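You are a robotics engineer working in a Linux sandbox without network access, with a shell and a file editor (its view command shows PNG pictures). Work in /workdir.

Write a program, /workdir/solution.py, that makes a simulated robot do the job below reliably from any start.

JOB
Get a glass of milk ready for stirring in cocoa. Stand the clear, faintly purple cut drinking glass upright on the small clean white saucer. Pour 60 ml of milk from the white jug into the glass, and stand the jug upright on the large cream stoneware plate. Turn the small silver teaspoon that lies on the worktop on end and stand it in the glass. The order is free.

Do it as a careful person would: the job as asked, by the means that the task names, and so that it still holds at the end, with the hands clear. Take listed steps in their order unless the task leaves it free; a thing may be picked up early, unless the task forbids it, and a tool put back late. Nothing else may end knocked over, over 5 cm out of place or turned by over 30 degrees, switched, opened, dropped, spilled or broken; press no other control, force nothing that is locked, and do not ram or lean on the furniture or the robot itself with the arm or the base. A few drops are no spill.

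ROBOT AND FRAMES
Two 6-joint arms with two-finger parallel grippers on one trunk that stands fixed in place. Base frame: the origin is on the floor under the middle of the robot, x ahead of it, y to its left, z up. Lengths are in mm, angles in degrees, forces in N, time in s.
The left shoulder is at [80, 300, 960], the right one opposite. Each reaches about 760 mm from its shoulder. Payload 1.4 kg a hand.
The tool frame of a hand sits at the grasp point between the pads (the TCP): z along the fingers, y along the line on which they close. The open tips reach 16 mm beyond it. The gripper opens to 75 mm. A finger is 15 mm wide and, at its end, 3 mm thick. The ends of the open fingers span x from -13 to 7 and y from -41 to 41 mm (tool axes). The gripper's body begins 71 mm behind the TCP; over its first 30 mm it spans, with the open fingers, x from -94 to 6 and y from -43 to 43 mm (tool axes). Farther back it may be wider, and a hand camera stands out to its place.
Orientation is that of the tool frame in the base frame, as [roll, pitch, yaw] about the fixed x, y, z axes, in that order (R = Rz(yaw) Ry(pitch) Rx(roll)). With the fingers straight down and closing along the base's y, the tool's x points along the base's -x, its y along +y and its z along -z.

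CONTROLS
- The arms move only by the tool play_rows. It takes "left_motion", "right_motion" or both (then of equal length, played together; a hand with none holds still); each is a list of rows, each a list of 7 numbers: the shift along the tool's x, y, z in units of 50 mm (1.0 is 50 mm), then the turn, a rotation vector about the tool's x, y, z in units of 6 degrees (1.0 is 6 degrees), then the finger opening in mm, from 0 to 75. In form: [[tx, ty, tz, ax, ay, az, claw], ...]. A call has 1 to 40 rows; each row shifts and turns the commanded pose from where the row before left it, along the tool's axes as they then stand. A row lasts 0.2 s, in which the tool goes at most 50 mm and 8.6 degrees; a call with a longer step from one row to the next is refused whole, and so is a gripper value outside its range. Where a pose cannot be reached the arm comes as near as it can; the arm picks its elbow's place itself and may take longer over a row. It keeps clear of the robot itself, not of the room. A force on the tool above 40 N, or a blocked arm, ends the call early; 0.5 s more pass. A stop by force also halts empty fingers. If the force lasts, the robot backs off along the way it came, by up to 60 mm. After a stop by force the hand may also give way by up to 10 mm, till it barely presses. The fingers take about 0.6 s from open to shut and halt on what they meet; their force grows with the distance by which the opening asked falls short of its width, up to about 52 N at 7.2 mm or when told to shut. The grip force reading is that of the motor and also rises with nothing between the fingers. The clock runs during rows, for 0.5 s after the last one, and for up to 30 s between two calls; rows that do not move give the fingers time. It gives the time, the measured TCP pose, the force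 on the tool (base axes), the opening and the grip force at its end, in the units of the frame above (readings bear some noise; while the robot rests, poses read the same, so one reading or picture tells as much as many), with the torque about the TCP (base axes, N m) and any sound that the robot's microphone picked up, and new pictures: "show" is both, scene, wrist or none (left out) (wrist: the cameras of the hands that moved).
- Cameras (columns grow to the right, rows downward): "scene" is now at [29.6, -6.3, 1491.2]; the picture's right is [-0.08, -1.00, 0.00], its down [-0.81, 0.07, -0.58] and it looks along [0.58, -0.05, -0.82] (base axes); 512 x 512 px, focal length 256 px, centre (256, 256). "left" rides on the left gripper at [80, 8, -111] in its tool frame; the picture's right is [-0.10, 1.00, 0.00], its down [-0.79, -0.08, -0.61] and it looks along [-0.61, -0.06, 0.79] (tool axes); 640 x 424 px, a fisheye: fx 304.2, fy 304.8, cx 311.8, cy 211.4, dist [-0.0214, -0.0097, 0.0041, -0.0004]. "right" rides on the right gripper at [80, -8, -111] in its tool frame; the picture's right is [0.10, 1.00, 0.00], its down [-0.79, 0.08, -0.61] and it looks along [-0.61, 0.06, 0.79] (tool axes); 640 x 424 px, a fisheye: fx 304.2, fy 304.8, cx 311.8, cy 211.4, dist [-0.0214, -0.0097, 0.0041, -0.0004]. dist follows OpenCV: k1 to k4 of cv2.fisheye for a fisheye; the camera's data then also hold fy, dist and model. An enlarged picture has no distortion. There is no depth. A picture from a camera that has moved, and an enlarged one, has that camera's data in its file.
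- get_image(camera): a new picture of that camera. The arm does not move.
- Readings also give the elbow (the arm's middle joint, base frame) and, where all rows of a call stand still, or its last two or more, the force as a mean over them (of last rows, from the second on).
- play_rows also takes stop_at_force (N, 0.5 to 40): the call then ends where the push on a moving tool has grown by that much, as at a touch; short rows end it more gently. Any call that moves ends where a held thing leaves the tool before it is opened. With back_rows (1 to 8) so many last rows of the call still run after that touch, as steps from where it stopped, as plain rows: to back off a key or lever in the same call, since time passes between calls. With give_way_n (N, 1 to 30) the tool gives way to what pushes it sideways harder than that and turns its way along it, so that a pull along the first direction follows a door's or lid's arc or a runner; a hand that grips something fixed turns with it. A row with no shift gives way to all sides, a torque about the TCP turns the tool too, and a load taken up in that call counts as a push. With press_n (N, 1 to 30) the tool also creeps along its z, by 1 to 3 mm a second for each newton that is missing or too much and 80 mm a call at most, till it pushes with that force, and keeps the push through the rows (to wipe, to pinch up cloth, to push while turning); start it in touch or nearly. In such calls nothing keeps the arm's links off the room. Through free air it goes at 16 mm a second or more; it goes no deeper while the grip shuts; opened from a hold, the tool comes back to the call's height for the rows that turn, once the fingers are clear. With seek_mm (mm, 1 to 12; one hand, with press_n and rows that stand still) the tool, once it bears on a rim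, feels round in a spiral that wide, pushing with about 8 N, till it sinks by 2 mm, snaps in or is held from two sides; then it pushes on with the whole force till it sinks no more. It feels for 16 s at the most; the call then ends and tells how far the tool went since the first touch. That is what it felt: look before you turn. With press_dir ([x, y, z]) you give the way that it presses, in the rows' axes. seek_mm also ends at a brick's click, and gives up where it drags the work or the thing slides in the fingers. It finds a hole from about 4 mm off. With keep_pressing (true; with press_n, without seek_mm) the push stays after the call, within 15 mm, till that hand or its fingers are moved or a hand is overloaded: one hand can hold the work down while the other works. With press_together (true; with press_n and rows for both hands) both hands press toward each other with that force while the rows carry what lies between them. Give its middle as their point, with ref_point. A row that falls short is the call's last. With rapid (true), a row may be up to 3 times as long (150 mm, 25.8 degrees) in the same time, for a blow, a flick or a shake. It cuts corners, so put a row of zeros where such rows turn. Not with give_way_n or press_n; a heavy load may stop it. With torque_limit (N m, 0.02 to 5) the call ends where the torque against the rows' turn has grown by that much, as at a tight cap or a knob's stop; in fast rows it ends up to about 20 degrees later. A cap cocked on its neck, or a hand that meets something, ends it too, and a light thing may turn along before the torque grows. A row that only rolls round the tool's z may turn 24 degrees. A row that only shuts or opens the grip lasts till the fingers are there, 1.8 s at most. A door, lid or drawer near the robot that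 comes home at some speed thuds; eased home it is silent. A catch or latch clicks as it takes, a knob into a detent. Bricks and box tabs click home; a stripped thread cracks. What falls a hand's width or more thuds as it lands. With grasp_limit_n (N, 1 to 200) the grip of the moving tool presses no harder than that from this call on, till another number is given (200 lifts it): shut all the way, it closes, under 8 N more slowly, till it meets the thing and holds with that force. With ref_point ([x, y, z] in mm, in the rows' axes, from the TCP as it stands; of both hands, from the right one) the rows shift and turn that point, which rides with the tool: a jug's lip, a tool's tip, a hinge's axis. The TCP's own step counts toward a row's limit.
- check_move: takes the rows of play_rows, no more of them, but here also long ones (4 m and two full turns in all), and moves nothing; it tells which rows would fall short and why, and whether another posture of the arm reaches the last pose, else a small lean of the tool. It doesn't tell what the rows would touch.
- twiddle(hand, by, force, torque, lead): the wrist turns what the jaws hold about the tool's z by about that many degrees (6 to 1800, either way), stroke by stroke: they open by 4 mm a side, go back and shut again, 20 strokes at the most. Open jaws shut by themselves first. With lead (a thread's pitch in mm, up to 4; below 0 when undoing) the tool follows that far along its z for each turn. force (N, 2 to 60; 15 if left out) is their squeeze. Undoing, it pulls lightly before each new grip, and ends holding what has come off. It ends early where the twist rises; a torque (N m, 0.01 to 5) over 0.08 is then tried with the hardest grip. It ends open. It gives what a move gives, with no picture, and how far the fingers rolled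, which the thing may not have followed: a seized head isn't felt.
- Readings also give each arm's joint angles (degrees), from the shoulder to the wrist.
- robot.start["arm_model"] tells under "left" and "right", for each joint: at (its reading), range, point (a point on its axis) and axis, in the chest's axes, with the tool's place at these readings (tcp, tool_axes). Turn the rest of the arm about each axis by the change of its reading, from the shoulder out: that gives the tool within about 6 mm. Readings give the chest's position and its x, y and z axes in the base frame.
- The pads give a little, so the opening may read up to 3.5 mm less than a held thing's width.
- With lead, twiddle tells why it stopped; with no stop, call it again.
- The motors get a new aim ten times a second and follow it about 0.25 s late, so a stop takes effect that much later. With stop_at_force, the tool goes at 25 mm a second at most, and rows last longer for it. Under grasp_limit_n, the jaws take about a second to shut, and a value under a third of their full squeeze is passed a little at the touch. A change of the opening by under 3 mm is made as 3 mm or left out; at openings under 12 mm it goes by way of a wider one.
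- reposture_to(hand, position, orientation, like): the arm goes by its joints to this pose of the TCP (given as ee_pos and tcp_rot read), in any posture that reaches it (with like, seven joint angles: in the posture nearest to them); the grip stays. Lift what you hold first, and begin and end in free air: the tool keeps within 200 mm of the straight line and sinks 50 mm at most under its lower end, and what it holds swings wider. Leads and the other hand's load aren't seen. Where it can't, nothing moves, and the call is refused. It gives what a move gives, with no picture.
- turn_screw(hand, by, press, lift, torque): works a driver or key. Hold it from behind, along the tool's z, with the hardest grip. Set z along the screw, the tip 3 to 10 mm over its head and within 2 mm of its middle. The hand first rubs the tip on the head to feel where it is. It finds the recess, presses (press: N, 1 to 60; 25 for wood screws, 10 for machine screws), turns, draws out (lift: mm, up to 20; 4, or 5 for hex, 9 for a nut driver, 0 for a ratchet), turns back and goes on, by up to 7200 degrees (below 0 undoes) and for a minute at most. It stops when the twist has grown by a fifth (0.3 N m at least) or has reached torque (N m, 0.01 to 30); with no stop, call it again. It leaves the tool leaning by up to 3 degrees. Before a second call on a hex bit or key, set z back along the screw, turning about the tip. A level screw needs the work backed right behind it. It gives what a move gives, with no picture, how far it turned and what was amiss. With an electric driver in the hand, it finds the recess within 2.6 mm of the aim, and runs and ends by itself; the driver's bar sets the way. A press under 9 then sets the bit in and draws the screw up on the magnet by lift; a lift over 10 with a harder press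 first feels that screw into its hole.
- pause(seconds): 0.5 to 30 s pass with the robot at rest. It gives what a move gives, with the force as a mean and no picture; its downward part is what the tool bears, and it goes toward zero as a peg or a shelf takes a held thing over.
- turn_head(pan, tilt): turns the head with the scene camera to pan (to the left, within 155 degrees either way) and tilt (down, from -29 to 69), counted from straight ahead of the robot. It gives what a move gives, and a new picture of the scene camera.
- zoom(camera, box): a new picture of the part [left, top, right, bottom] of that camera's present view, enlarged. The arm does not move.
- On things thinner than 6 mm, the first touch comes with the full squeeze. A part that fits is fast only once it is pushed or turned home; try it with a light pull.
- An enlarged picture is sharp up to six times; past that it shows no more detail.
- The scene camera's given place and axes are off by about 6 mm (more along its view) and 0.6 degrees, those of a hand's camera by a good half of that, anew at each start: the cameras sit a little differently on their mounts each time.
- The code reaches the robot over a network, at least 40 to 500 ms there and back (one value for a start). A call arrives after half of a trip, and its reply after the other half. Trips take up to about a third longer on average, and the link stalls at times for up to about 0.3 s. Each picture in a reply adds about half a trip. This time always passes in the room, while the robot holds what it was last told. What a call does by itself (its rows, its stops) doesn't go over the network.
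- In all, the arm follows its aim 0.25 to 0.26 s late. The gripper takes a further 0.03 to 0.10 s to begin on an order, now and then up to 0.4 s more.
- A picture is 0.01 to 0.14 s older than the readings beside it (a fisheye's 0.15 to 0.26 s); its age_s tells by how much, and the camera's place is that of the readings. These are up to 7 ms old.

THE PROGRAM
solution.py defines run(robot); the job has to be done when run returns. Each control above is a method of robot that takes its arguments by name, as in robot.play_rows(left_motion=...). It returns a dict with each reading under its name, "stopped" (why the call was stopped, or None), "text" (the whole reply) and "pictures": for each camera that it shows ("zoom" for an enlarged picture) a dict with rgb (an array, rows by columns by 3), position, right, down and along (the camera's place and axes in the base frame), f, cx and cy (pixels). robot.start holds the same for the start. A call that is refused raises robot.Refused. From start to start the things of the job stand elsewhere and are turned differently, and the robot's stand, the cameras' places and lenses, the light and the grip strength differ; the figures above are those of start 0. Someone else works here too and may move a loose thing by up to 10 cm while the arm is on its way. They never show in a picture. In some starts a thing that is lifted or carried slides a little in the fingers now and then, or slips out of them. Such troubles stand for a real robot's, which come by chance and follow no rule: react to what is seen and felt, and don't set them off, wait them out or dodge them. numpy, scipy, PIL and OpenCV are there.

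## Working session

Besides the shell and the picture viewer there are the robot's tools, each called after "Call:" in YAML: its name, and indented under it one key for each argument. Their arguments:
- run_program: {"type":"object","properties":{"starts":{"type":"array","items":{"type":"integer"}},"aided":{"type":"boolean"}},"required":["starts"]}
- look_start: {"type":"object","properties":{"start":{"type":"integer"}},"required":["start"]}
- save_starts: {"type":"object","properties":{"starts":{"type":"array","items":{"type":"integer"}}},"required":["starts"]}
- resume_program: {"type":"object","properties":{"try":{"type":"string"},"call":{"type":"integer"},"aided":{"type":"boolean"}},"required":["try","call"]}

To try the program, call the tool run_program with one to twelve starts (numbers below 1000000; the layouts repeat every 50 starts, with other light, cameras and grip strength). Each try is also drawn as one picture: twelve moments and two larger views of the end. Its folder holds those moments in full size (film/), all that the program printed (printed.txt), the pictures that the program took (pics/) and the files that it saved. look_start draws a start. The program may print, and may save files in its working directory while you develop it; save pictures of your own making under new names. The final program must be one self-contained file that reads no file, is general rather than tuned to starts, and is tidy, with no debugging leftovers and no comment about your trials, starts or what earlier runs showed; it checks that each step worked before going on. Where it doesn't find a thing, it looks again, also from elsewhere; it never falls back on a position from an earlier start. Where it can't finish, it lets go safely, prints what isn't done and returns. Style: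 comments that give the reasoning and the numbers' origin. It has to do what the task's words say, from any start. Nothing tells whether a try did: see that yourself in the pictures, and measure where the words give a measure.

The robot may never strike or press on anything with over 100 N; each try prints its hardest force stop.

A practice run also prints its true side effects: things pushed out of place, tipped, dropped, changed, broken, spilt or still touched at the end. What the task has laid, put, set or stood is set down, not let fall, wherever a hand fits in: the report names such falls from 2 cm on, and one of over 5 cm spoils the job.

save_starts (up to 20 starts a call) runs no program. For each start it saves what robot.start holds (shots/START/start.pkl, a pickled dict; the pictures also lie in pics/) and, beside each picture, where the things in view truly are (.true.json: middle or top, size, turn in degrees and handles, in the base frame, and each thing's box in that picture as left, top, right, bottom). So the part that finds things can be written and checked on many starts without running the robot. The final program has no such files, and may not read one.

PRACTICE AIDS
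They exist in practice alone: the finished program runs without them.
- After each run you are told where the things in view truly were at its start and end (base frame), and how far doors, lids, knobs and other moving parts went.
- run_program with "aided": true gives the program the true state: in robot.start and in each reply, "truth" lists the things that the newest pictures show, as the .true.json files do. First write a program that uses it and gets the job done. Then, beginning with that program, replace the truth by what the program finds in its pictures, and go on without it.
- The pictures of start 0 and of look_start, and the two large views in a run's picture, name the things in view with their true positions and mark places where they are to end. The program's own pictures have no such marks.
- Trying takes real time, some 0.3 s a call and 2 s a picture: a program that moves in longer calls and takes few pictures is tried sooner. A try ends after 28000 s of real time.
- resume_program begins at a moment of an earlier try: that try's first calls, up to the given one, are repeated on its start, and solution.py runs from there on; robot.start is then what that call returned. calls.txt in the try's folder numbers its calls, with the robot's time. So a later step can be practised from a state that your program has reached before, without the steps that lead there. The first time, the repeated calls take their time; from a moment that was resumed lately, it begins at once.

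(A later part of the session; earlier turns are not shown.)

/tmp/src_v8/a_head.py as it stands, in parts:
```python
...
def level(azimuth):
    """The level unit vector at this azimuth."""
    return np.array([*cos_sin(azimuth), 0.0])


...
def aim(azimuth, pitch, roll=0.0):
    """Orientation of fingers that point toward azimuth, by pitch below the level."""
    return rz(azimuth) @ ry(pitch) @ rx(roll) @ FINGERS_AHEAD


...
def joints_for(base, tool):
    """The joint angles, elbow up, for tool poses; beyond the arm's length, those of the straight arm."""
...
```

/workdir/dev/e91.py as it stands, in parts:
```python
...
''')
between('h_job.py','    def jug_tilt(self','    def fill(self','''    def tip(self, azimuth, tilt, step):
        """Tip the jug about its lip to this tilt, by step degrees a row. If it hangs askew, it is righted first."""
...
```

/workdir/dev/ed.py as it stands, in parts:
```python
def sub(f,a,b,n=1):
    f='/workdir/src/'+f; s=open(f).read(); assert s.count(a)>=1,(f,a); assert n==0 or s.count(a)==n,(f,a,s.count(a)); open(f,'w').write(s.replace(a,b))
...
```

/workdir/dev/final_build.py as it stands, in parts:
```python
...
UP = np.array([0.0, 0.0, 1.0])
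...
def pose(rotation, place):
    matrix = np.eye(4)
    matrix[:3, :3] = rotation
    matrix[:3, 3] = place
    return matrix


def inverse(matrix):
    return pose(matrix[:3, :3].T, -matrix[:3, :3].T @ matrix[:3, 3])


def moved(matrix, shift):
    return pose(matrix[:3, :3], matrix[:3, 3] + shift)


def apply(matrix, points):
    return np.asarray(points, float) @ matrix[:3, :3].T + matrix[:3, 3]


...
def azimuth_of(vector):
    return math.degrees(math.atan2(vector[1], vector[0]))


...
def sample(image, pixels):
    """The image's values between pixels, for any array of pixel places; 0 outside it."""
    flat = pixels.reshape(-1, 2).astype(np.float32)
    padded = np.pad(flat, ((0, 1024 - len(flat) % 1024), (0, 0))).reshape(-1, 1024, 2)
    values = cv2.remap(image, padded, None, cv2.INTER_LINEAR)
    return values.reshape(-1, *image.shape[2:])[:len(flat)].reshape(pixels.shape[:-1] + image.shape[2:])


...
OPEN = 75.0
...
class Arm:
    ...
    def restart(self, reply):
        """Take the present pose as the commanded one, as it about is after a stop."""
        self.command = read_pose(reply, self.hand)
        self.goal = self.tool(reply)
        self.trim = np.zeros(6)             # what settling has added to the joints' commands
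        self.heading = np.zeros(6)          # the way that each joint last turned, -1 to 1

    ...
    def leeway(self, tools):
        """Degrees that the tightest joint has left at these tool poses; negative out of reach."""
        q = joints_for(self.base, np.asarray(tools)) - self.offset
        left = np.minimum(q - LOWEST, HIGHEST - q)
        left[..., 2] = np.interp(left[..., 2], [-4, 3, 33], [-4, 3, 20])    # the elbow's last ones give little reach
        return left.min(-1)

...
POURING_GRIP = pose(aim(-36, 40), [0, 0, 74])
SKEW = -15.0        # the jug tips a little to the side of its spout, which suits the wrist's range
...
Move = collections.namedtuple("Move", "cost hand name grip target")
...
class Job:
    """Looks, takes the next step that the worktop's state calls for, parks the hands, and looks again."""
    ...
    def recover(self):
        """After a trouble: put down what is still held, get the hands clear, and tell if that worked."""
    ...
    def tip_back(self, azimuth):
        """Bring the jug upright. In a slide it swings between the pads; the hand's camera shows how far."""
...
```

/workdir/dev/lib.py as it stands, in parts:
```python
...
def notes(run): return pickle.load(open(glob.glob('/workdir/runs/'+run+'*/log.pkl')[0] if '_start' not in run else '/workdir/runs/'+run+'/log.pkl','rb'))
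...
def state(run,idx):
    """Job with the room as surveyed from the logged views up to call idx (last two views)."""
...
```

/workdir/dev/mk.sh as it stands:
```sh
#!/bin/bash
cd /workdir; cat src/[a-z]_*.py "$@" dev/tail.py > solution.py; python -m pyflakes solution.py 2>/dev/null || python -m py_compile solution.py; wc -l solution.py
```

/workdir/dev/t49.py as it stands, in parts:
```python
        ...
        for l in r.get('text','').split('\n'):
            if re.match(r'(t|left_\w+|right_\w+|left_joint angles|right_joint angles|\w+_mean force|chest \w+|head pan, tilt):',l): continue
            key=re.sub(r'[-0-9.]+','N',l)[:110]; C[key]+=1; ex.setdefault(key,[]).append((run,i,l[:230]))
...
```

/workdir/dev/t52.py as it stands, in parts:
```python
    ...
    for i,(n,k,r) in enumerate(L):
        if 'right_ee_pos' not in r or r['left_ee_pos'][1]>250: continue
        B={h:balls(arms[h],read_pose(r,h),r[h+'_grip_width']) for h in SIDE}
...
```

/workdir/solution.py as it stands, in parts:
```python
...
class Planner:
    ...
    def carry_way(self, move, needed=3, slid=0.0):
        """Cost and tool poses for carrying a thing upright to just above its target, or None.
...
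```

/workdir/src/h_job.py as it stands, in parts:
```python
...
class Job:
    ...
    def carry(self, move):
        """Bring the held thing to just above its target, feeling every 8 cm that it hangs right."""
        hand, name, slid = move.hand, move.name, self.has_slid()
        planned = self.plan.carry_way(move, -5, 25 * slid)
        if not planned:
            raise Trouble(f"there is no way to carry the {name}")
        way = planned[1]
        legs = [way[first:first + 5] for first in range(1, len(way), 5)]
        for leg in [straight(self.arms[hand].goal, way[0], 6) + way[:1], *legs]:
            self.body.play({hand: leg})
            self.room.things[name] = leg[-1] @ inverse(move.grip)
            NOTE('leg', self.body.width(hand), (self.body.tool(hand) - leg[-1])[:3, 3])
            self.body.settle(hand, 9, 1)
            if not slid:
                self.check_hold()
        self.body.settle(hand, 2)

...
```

```bash
cd /workdir/dev; cat > mk49.py <<'EOF'
from lib import *
import base64
J=state('033_start49',53)
cal={h:(a.offset,a.bend,a.mount,a.base) for h,a in J.arms.items()}
print({k:v[:3,3] for k,v in J.room.things.items()}, J.room.__dict__.keys())
blob=base64.b64encode(pickle.dumps((cal,J.room.__dict__))).decode()
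open('x49.py','w').write('''

def run(robot):
    import base64, pickle
    cal, room = pickle.loads(base64.b64decode("%s"))
    robot.start = dict(robot.start, pictures=robot.get_image(camera='scene')['pictures'])
    job = Job(robot); job.room.__dict__.update(room); job.calibrated = True
    arm = job.arms['right']
    arm.opening, arm.load, arm.load_at = 0, 3.5, apply(inverse(POURING_GRIP), (0, 0, 40))
    for h, a in job.arms.items():
        a.offset, a.bend, a.mount, a.base = cal[h]; a.restart(robot.start)
    arm.command = moved(arm.command, 8 * UP)
    job.room.things['glass'] = pose(np.eye(3), [397, 85, 900])
    job.held = Move(0, 'right', 'jug', POURING_GRIP, job.room.things['jug']); job.snug = (62.9, 65.7); job.near['right'] = (OPEN, 110)
    az = azimuth_of((arm.goal @ inverse(POURING_GRIP))[:3, 0]) - SKEW
    job.tip_back(az)
    print(job.recover())
    print(robot.get_image(camera='scene').get('truth'))
'''%blob)
EOF
python mk49.py; cd ..; bash dev/mk.sh dev/x49.py
```

```text
{'glass': array([395.7,  89. , 900. ]), 'jug': array([479.3,   0.4, 900. ]), 'plate': array([ 443. , -258.7,  900. ]), 'saucer': array([498., 180., 900.]), 'spoon': array([439.55, 296.3 , 900.  ])} dict_keys(['things', 'spoon_in_glass', 'edge', 'clutter'])
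2130 solution.py
```

Call:
resume_program:
  try: "030_start49"
  call: 70
  aided: true

```text
start 49: the program ran to its end; ended at 186 s after 18 calls; force stops 0; side effects: none; picture: runs/034_start49/film.png
truly, at the start (base frame, mm): drinking glass middle [528.0, 419.0, 955.0], turned 170.0 degrees; saucer middle [499.0, 180.0, 910.0], turned -77.0 degrees; milk jug middle [475.0, -18.0, 950.0], turned -99.0 degrees; large stoneware plate middle [444.0, -259.0, 912.0], turned 90.0 degrees; teaspoon middle [396.0, 318.0, 907.0], turned -27.0 degrees; purple glass top [528.0, 419.0, 908.0], turned 170.0 degrees; dish brush middle [430.0, 700.0, 920.0], turned -90.0 degrees
truly, at the end (base frame, mm): drinking glass middle [397.0, 85.0, 955.0], turned 170.0 degrees; saucer middle [499.0, 180.0, 910.0], turned -77.0 degrees; milk jug middle [465.0, -28.0, 950.0], turned -67.0 degrees; large stoneware plate middle [444.0, -259.0, 912.0], turned 90.0 degrees; teaspoon middle [396.0, 318.0, 907.0], turned -27.0 degrees; purple glass top [397.0, 85.0, 908.0], turned 170.0 degrees; dish brush middle [430.0, 700.0, 920.0], turned -90.0 degrees; kitchen scale tare button middle [619.0, -600.0, 919.0], slid to -0.0 (shut 0.0, open 2.0); sink plug middle [630.0, 745.0, 914.0], turned -90.0 degrees; mug middle [675.0, -340.0, 947.0], turned -120.0 degrees; side plate middle [692.0, 460.0, 910.0], turned -90.0 degrees; kitchen scale middle [705.0, -545.0, 909.0], turned -90.0 degrees; block of cheese middle [720.0, -551.0, 933.0], turned -90.0 degrees
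truly, parts that move: kitchen scale tare button slides from 0 (shut) to 2 (open) mm: -0 at the start, -0 to -0 on the way, -0 at the end
Trouble: there is no way to carry the jug
Trouble: there is no way to carry the jug
Trouble: there is no way to carry the jug
Trouble: the right arm has not followed
True
[{'name': 'drinking glass', 'centre': [397.0, 85.0, 955.0], 'size': [74.0, 74.0, 110.0], 'yaw': 170.0, 'tilt': 0, 'foot_top_z': [900.0, 1010.0]}, {'name': 'saucer', 'centre': [499.0, 180.0, 910.0], 'size': [130.0, 128.0, 20.0], 'yaw': -77.0, 'tilt': 0, 'foot_top_z': [900.0, 920.0]}, {'name': 'milk jug', 'centre': [465.0, -28.0, 950.0], 'size': [115.0, 75.0, 100.0], 'yaw': -67.0, 'tilt': 0, 'foot_top_z': [900.0, 1000.0], 'handles': [[486.0, -77.0, 964.0]]}, {'name': 'large stoneware plate', 'centre': [444.0, -259.0, 912.0], 'size': [279.0, 279.0, 24.0], 'yaw': 90.0, 'tilt': 0, 'foot_top_z': [900.0, 924.0]}, {'name': 'teaspoon', 'centre': [396.0, 318.0, 907.0], 'size': [140.0, 29.0, 14.0], 'yaw': -27.0, 'tilt': 0, 'foot_top_z': [900.0, 914.0], 'handles': [[379.0, 327.0, 907.0]]}, {'name': 'purple glass', 'top': [397.0, 85.0, 908.0], 'size': [51.0, 51.0], 'yaw': 170.0}, {'name': 'dish brush', 'centre': [430.0, 700.0, 920.0], 'size': [250.0, 50.0, 39.0], 'yaw': -90.0, 'tilt': 0, 'foot_top_z': [900.0, 939.0], 'handles': [[429.0, 765.0, 913.0]]}, {'name': 'sink plug', 'centre': [630.0, 745.0, 914.0], 'size': [43.0, 43.0, 28.0], 'yaw': -90.0, 'tilt': 0, 'foot_top_z': [900.0, 928.0], 'handles': [[630.0, 745.0, 924.0]]}, {'name': 'mug', 'centre': [675.0, -340.0, 947.0], 'size': [116.0, 78.0, 95.0], 'yaw': -120.0, 'tilt': 0, 'foot_top_z': [900.0, 995.0], 'handles': [[648.0, -386.0, 955.0]]}, {'name': 'side plate', 'centre': [692.0, 460.0, 910.0], 'size': [200.0, 197.0, 20.0],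 'yaw': -90.0, 'tilt': 0, 'foot_top_z': [900.0, 920.0]}, {'name': 'kitchen scale', 'centre': [705.0, -545.0, 909.0], 'size': [170.0, 220.0, 18.0], 'yaw': -90.0, 'tilt': 0, 'foot_top_z': [900.0, 918.0]}, {'name': 'block of cheese', 'centre': [720.0, -551.0, 933.0], 'size': [70.0, 47.0, 30.0], 'yaw': -90.0, 'tilt': 0, 'foot_top_z': [918.0, 948.0]}]
```

```bash
cd /workdir; cp dev/final_build.py solution.py; d=$(ls -d runs/* | tail -1); echo $d; cut -c1-170 $d/notes.txt
```

```text
runs/034_start49
2 t0 grip 0.715493638915895 [ 6.2 -6.5 81.5] 71.00000000000013 -40.00000000000002
2 t0 held jug [-12.5 -24.3 -40.8] tilt 29
3 t166 off right 11 3.3
4 t166 grip 0.9149534239247928 [ 7.1 -5.9 80.5] 70.00000000000013 -40.00000000000002
4 t166 held jug [-6.  -3.3 -3.1] tilt 3
5 t168 off right 5 3.9
5 t168 == recover
6 t168 off right 4 3.8
7 t169 off right 4 3.7
8 t170 off right 8 3.7
9 t171 off right 10 3.7
11 t173 at set jug right [ 3.4  6.1 -4.4] 2.2 w 59.5
13 t177 off right 35 4.3
18 t186 end real 88 cpu 3
```

```bash
cd /workdir/dev; grep -n "LOWEST\|HIGHEST" ../src/a_head.py; cat > t73.py <<'EOF'
from lib import *
L,N=notes('034_start49')
for n,k,r in L[:16]: print(n, r.get('right_joint angles'), r.get('right_ee_pos'), r.get('text','')[:80].replace('\n',' '))
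J=state('033_start49',53); a=J.arms['right']
for pitch in (60,70,80,90,100):
  print('pitch',pitch)
  for r in (350,400,450,500,550):
    print(r,[round(float(a.leeway([pose(aim(35+d,pitch),[*(a.base+r*level(35))[:2],1015])])[0])) for d in (-40,-20,0,20,40,60,80)])
print(joints_for(a.base,pose(aim(74,70),[460,-10,1005])))
EOF
python t73.py
```

```text
119:LOWEST = np.array([-148.0, -88, 18, -88, -88, -118])
120:HIGHEST = np.array([148.0, 118, 175, 88, 88, 118])
start [27.5, 20.8, 0.0, 84.2, 35.4, 56.9, -34.1] [455.4, -14.7, 1003.3] t: 160.7 left_ee_pos: [329.9, 202.8, 950.6] left_tcp_rot: [178.6, 66.9, 114.5] l
get_image None None taken
get_image None None taken
play_rows [35.8, 43.9, 0.0, 37.7, 79.2, 79.9, -33.3] [447.4, -13.6, 1004.9] t: 165.5 left_ee_pos: [329.9, 202.8, 950.6] left_tcp_rot: [178.6, 66.9, 114.5] l
get_image None None taken
play_rows [35.7, 44.0, 0.0, 37.6, 77.6, 79.2, -33.1] [452.0, -8.9, 1005.3] t: 167.5 left_ee_pos: [329.9, 202.8, 950.6] left_tcp_rot: [178.6, 66.9, 114.5] l
play_rows [35.8, 44.3, 0.0, 37.5, 77.6, 79.2, -33.0] [452.2, -7.5, 1004.0] t: 168.5 left_ee_pos: [329.9, 202.8, 950.6] left_tcp_rot: [178.6, 66.9, 114.5] l
play_rows [35.9, 44.8, 0.0, 37.5, 77.3, 79.2, -33.0] [453.4, -6.5, 1000.0] t: 169.2 left_ee_pos: [329.9, 202.8, 950.6] left_tcp_rot: [178.6, 66.9, 114.5] l
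play_rows [35.8, 44.8, 0.0, 37.4, 77.3, 79.2, -33.0] [453.5, -6.5, 1000.0] t: 170.0 left_ee_pos: [329.9, 202.8, 950.6] left_tcp_rot: [178.6, 66.9, 114.5] l
play_rows [35.8, 45.7, 0.0, 36.7, 77.1, 79.2, -33.0] [456.1, -4.5, 996.9] t: 170.7 left_ee_pos: [329.9, 202.8, 950.6] left_tcp_rot: [178.6, 66.9, 114.5] l
play_rows [35.8, 45.8, 0.0, 36.1, 78.3, 79.2, -32.9] [453.3, -6.7, 997.7] t: 171.9 left_ee_pos: [329.9, 202.8, 950.6] left_tcp_rot: [178.6, 66.9, 114.5] l
play_rows [35.9, 52.3, 0.0, 25.2, 83.7, 79.2, -33.0] [459.2, -2.0, 991.6] t: 172.8 left_ee_pos: [329.9, 202.8, 950.6] left_tcp_rot: [178.6, 66.9, 114.5] l
play_rows [35.9, 52.5, 0.0, 24.2, 84.1, 79.2, -33.0] [459.6, -1.5, 994.6] t: 174.0 left_ee_pos: [329.9, 202.8, 950.6] left_tcp_rot: [178.6, 66.9, 114.5] l
play_rows [32.6, 35.4, 0.0, 36.4, 88.1, 78.0, -36.3] [423.3, -57.3, 1068.9] t: 176.6 left_ee_pos: [329.9, 202.8, 950.6] left_tcp_rot: [178.6, 66.9, 114.5] l
play_rows [-32.4, -5.8, 0.0, 80.5, 70.4, 90.3, -1.6] [325.3, -470.5, 1123.1] t: 180.6 left_ee_pos: [329.9, 202.7, 950.6] left_tcp_rot: [178.6, 66.9, 114.5] l
reposture_to [-32.1, -6.3, 0.0, 82.8, 68.6, 90.4, -1.3] [327.1, -470.3, 1115.4] t: 181.3 left_ee_pos: [329.9, 202.7, 950.6] left_tcp_rot: [178.6, 66.9, 114.5] l
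pitch 60
350 [20, 20, 20, 20, 20, 18, 4]
400 [20, 20, 20, 20, 20, 15, 0]
450 [20, 20, 20, 20, 20, 9, -12]
500 [12, 20, 20, 20, 12, -8, -18]
550 [-4, -4, -4, -4, -4, -5, -15]
pitch 70
350 [19, 20, 20, 20, 19, 12, 4]
400 [15, 20, 20, 20, 15, 8, -1]
450 [8, 13, 15, 13, 8, -2, -17]
500 [-7, -4, -4, -4, -7, -12, -18]
550 [-4, -4, -4, -4, -4, -9, -15]
pitch 80
350 [9, 11, 11, 11, 9, 7, 3]
400 [3, 5, 5, 5, 3, 1, -3]
450 [-15, -14, -13, -14, -15, -18, -21]
500 [-13, -11, -10, -11, -13, -15, -19]
550 [-10, -9, -8, -9, -10, -13, -16]
pitch 90
350 [-1, -2, -2, -2, -1, 0, 2]
400 [-12, -15, -16, -15, -12, -8, -5]
450 [-21, -21, -20, -21, -21, -22, -22]
500 [-18, -18, -18, -18, -18, -19, -20]
550 [-16, -16, -16, -16, -16, -17, -17]
pitch 100
350 [-12, -16, -18, -16, -12, -7, -1]
400 [-29, -30, -30, -30, -29, -20, -8]
450 [-26, -27, -27, -27, -26, -25, -24]
500 [-24, -25, -25, -25, -24, -23, -21]
550 [-22, -23, -23, -23, -22, -21, -19]
[ 34.53  57.56  13.99  92.76  12.56 -37.73]
```

```bash
cd /workdir/dev; cat > e92.py <<'EOF'
from ed import *
sub('h_job.py',"        planned = self.plan.carry_way(move, -5, 25 * slid)\n","        planned = self.plan.carry_way(move, -25 if slid else -5, 25 * slid)     # a swung grip may begin out of reach\n")
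EOF
python e92.py; cd ..; bash dev/mk.sh dev/x49.py; sed -i "s/^    print(robot.get_image(camera='scene').get('truth'))//" solution.py
```

```text
2130 solution.py
```

Call:
resume_program:
  try: "030_start49"
  call: 70
  aided: true

```text
start 49: the program ran to its end; ended at 208 s after 32 calls; force stops 0; side effects: none; picture: runs/035_start49/film.png
truly, at the start (base frame, mm): drinking glass middle [528.0, 419.0, 955.0], turned 170.0 degrees; saucer middle [499.0, 180.0, 910.0], turned -77.0 degrees; milk jug middle [475.0, -18.0, 950.0], turned -99.0 degrees; large stoneware plate middle [444.0, -259.0, 912.0], turned 90.0 degrees; teaspoon middle [396.0, 318.0, 907.0], turned -27.0 degrees; purple glass top [528.0, 419.0, 908.0], turned 170.0 degrees; dish brush middle [430.0, 700.0, 920.0], turned -90.0 degrees
truly, at the end (base frame, mm): drinking glass middle [397.0, 85.0, 955.0], turned 170.0 degrees; saucer middle [499.0, 180.0, 910.0], turned -77.0 degrees; milk jug middle [445.0, -39.0, 950.0], turned -97.0 degrees; large stoneware plate middle [444.0, -259.0, 912.0], turned 90.0 degrees; teaspoon middle [396.0, 318.0, 907.0], turned -27.0 degrees; purple glass top [397.0, 85.0, 908.0], turned 170.0 degrees; dish brush middle [430.0, 700.0, 920.0], turned -90.0 degrees; kitchen scale tare button middle [619.0, -600.0, 919.0], slid to -0.0 (shut 0.0, open 2.0); sink plug middle [630.0, 745.0, 914.0], turned -90.0 degrees; mug middle [675.0, -340.0, 947.0], turned -120.0 degrees; side plate middle [692.0, 460.0, 910.0], turned -90.0 degrees; kitchen scale middle [705.0, -545.0, 909.0], turned -90.0 degrees; block of cheese middle [720.0, -551.0, 933.0], turned -90.0 degrees
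truly, parts that move: kitchen scale tare button slides from 0 (shut) to 2 (open) mm: -0 at the start, -0 to -0 on the way, -0 at the end
Trouble: the right arm has not followed
Trouble: the right arm has not followed
Trouble: the right arm has not followed
Trouble: the right arm has not followed
True
```

```bash
cd /workdir; cd dev; python final.py; cd ..; cp dev/final_build.py solution.py; d=$(ls -d runs/* | tail -1); echo $d; cut -c1-170 $d/notes.txt; ls runs | sed 's/.*start//' | sort -n | uniq | tr '\n' ' '
```

```text
unused ['_', '__init__']
local unused glass_look {'turned'}
local unused spoon_look {'eye'}
local unused saucer_look {'eye', 'turned'}
local unused plate_look {'eye', 'turned'}
undefined set()
lines 2032 long []
runs/035_start49
2 t0 grip 0.715505677604 [ 6.2 -6.5 81.5] 71.00000000000013 -40.00000000000002
2 t0 held jug [-13.5 -24.3 -40.8] tilt 29
3 t166 off right 10 3.7
4 t166 grip 0.914494101315257 [ 8.1 -6.8 80. ] 70.00000000000003 -39.99999999999999
4 t166 held jug [-5.9 -1.8 -3.8] tilt 3
5 t167 off right 6 3.7
5 t167 == recover
6 t169 off right 16 3.5
6 t169 leg 59.5 [-12.2  -5.1  -8.8]
7 t170 off right 23 1.5
8 t171 off right 27 3.0
8 t171 leg 59.5 [-19.2 -11.1 -14.8]
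9 t172 off right 32 1.3
10 t173 off right 36 2.3
12 t177 off right 20 1.3
12 t177 leg 59.5 [ -4.5  -2.8 -19.3]
13 t178 off right 13 0.5
14 t179 off right 43 1.0
16 t184 off right 18 1.6
16 t184 leg 59.5 [ -3.9  -2.9 -17. ]
17 t184 off right 12 1.2
18 t186 off right 40 1.0
26 t194 at set jug right [-0.5 -0.6  1.8] 0.2 w 59.5
28 t198 TEXT t: 197.9
left_ee_pos: [330.0, 202.7, 950.6]
left_tcp_rot: [178.6, 66.9, 114.5]
left_contact_force: [-1.0, 0.2, -0.6]
left_torque: [0.0, -0.01, -0.01]

28 t198 off right 46 1.9
32 t208 end real 175 cpu 3
0 1 2 3 4 5 6 7 8 9 10 11 12 13 14 15 16 17 18 19 20 21 22 23 24 25 26 27 28 29 30 31 32 33 34 35 36 37 38 39 40 41 42 43 44 45 46 47 48 49 52 57 58 79 100 
```

```bash
cd /workdir/dev; cat > e93.py <<'EOF'
from ed import *
sub('h_job.py',"        planned = self.plan.carry_way(move, -25 if slid else -5, 25 * slid)     # a swung grip may begin out of reach\n","        planned = self.plan.carry_way(move, -5, 25 * slid)\n")
EOF
python e93.py; python final.py; cp final_build.py ../solution.py; cp final_build.py /tmp/final_v9.py; rm -rf /tmp/src_v9; cp -r ../src /tmp/src_v9; diff /tmp/final_v8.py /tmp/final_v9.py | head -150; python -c "
import random; random.seed(); L=random.sample(range(48),10); print([l+50*random.randrange(3,400) for l in L], L)"
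```

```text
unused ['_', '__init__']
local unused glass_look {'turned'}
local unused spoon_look {'eye'}
local unused saucer_look {'turned', 'eye'}
local unused plate_look {'turned', 'eye'}
undefined set()
lines 2032 long []
812a813,818
>     def best(self, field, frames, shifts):
>         """Score and frame of the best fit among these frames, each moved by each shift."""
>         scores = np.array([self.scores(field, frame, shifts) for frame in frames])
>         row, column = np.unravel_index(scores.argmax(), scores.shape)
>         return float(scores.max()), moved(frames[row], shifts[column])
> 
819,824c825,838
<             shifts = grid(reach, step) @ np.array([across, np.cross(across, normal), normal])
<             frames = [frame @ pose(rz(yaw), 0) for yaw in (yaws if self.has_yaw else [0])]
<             scores = np.array([self.scores(field, each, shifts) for each in frames])
<             best = np.unravel_index(scores.argmax(), scores.shape)
<             frame = moved(frames[best[0]], shifts[best[1]])
<         return float(scores.max()), frame
---
>             score, frame = self.best(field, [frame @ pose(rz(yaw), 0) for yaw in (yaws if self.has_yaw else [0])],
>                                      grid(reach, step) @ np.array([across, np.cross(across, normal), normal]))
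>         return score, frame
> 
>     def grip_shown(self, tool, grip):
>         """Score and grip of a held thing that may have slid between the pads and swung about them."""
>         for reach, step, swings, slack in ((36, 3, range(-75, 76, 5), [0]), (10, 2, range(-9, 10, 3), [-2, 0, 2]),
>                                            (3, 1, range(-3, 4), [-1, 0, 1])):
>             marks = np.arange(-reach, reach + 1, step)
>             frames = [tool @ pose(ry(swing), 0) @ inverse(grip) @ pose(rz(2 * yaw), 0)
>                       for swing in swings for yaw in slack]
>             score, frame = self.best(self.coarse, frames, lattice(marks, slack, marks).reshape(-1, 3) @ tool[:3, :3].T)
>             grip = inverse(frame) @ tool
>         return score, grip
1034c1048
< def jug_grip(azimuth, pitch):
---
> def jug_grip(azimuth, pitch, height=87):
1036c1050
<     return pose(aim(azimuth, pitch), [0, 0, 87])
---
>     return pose(aim(azimuth, pitch), [0, 0, height])
1042a1057,1058
> # Taken 5 mm higher, flat fingers pass over the handle too; but little then is left for a slide.
> JUG_GRIPS += [(5.5, jug_grip(azimuth, pitch, 92)) for pitch in (20, 26) for azimuth in (-46, -35, 35, 46)]
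1263,1266c1279,1282
<         costs = self.grip_costs(move.hand, move.name, frames, [move.grip])[:, 0] / 4
<         spots = [(cost + extra, frame) for (cost, frame), extra in zip(self.spots(move.name, frames, 40), costs)]
<         return cheapest(move._replace(cost=cost + apart(here[:3, 3], frame[:3, 3]) / 100, target=frame)
<                         for cost, frame in spots + [(-1.5, move.target)])
---
>         spots = self.spots(move.name, frames, 40) + [(-1.5, move.target)]
>         costs = np.minimum(self.grip_costs(move.hand, move.name, frames + [move.target], [move.grip])[:, 0] / 4, 9)
>         return cheapest(move._replace(cost=cost + extra + apart(here[:3, 3], frame[:3, 3]) / 100, target=frame)
>                         for (cost, frame), extra in zip(spots, costs))
1906,1908d1921
<     def jug_tilt(self):
<         return math.degrees(math.acos(min(1.0, (self.arms["right"].goal @ inverse(self.held.grip))[2, 2])))
< 
1910,1913c1923,1941
<         """Tip the jug about its lip to this tilt, by step degrees a row."""
<         tilts = np.linspace(self.jug_tilt(), tilt, int(abs(tilt - self.jug_tilt()) / step) + 2)[1:]
<         self.body.play({"right": [tipped_jug(self.room.place("glass"), azimuth, each) @ self.held.grip
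<                                   for each in tilts]})
---
>         """Tip the jug about its lip to this tilt, by step degrees a row. If it hangs askew, it is righted first."""
>         arm, grip = self.arms["right"], self.held.grip
>         axis = (arm.goal @ inverse(grip))[:3, 2]
>         now = max(0.0, math.degrees(math.atan2(axis @ level(azimuth), axis[2])))
>         tools = [tipped_jug(self.room.place("glass"), azimuth, each) @ grip
>                  for each in np.linspace(now, tilt, int(abs(tilt - now) / step) + 2)]
>         self.body.play({"right": straight(arm.goal, tools[0], 8, 4)[:-1] + tools[1:]})
> 
>     def tip_back(self, azimuth):
>         """Bring the jug upright. In a slide it swings between the pads; the hand's camera shows how far."""
>         self.arms["right"].load = self.weight("jug")
>         if not self.has_slid():
>             self.tip(azimuth, 0, 4)
>         for _ in range(2 if self.has_slid() else 0):            # the second look checks the first
>             view, tool = self.body.hand_view("right"), self.body.tool("right")
>             score, grip = Finder(view, "jug", tool[:3, 3]).grip_shown(tool, self.held.grip)
>             if score > SURE["jug"] and self.holds(self.held):
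>                 self.held = self.held._replace(grip=grip)
>             self.tip(azimuth, 0, 4)
1936,1937c1964
<                 self.arms["right"].load = self.weight("jug")
<                 self.tip(azimuth, 0, 4)
---
>                 self.tip_back(azimuth)
[12321, 8059, 1115, 8784, 13774, 1601, 5692, 19294, 11090, 11336] [21, 9, 15, 34, 24, 1, 42, 44, 40, 36]
```

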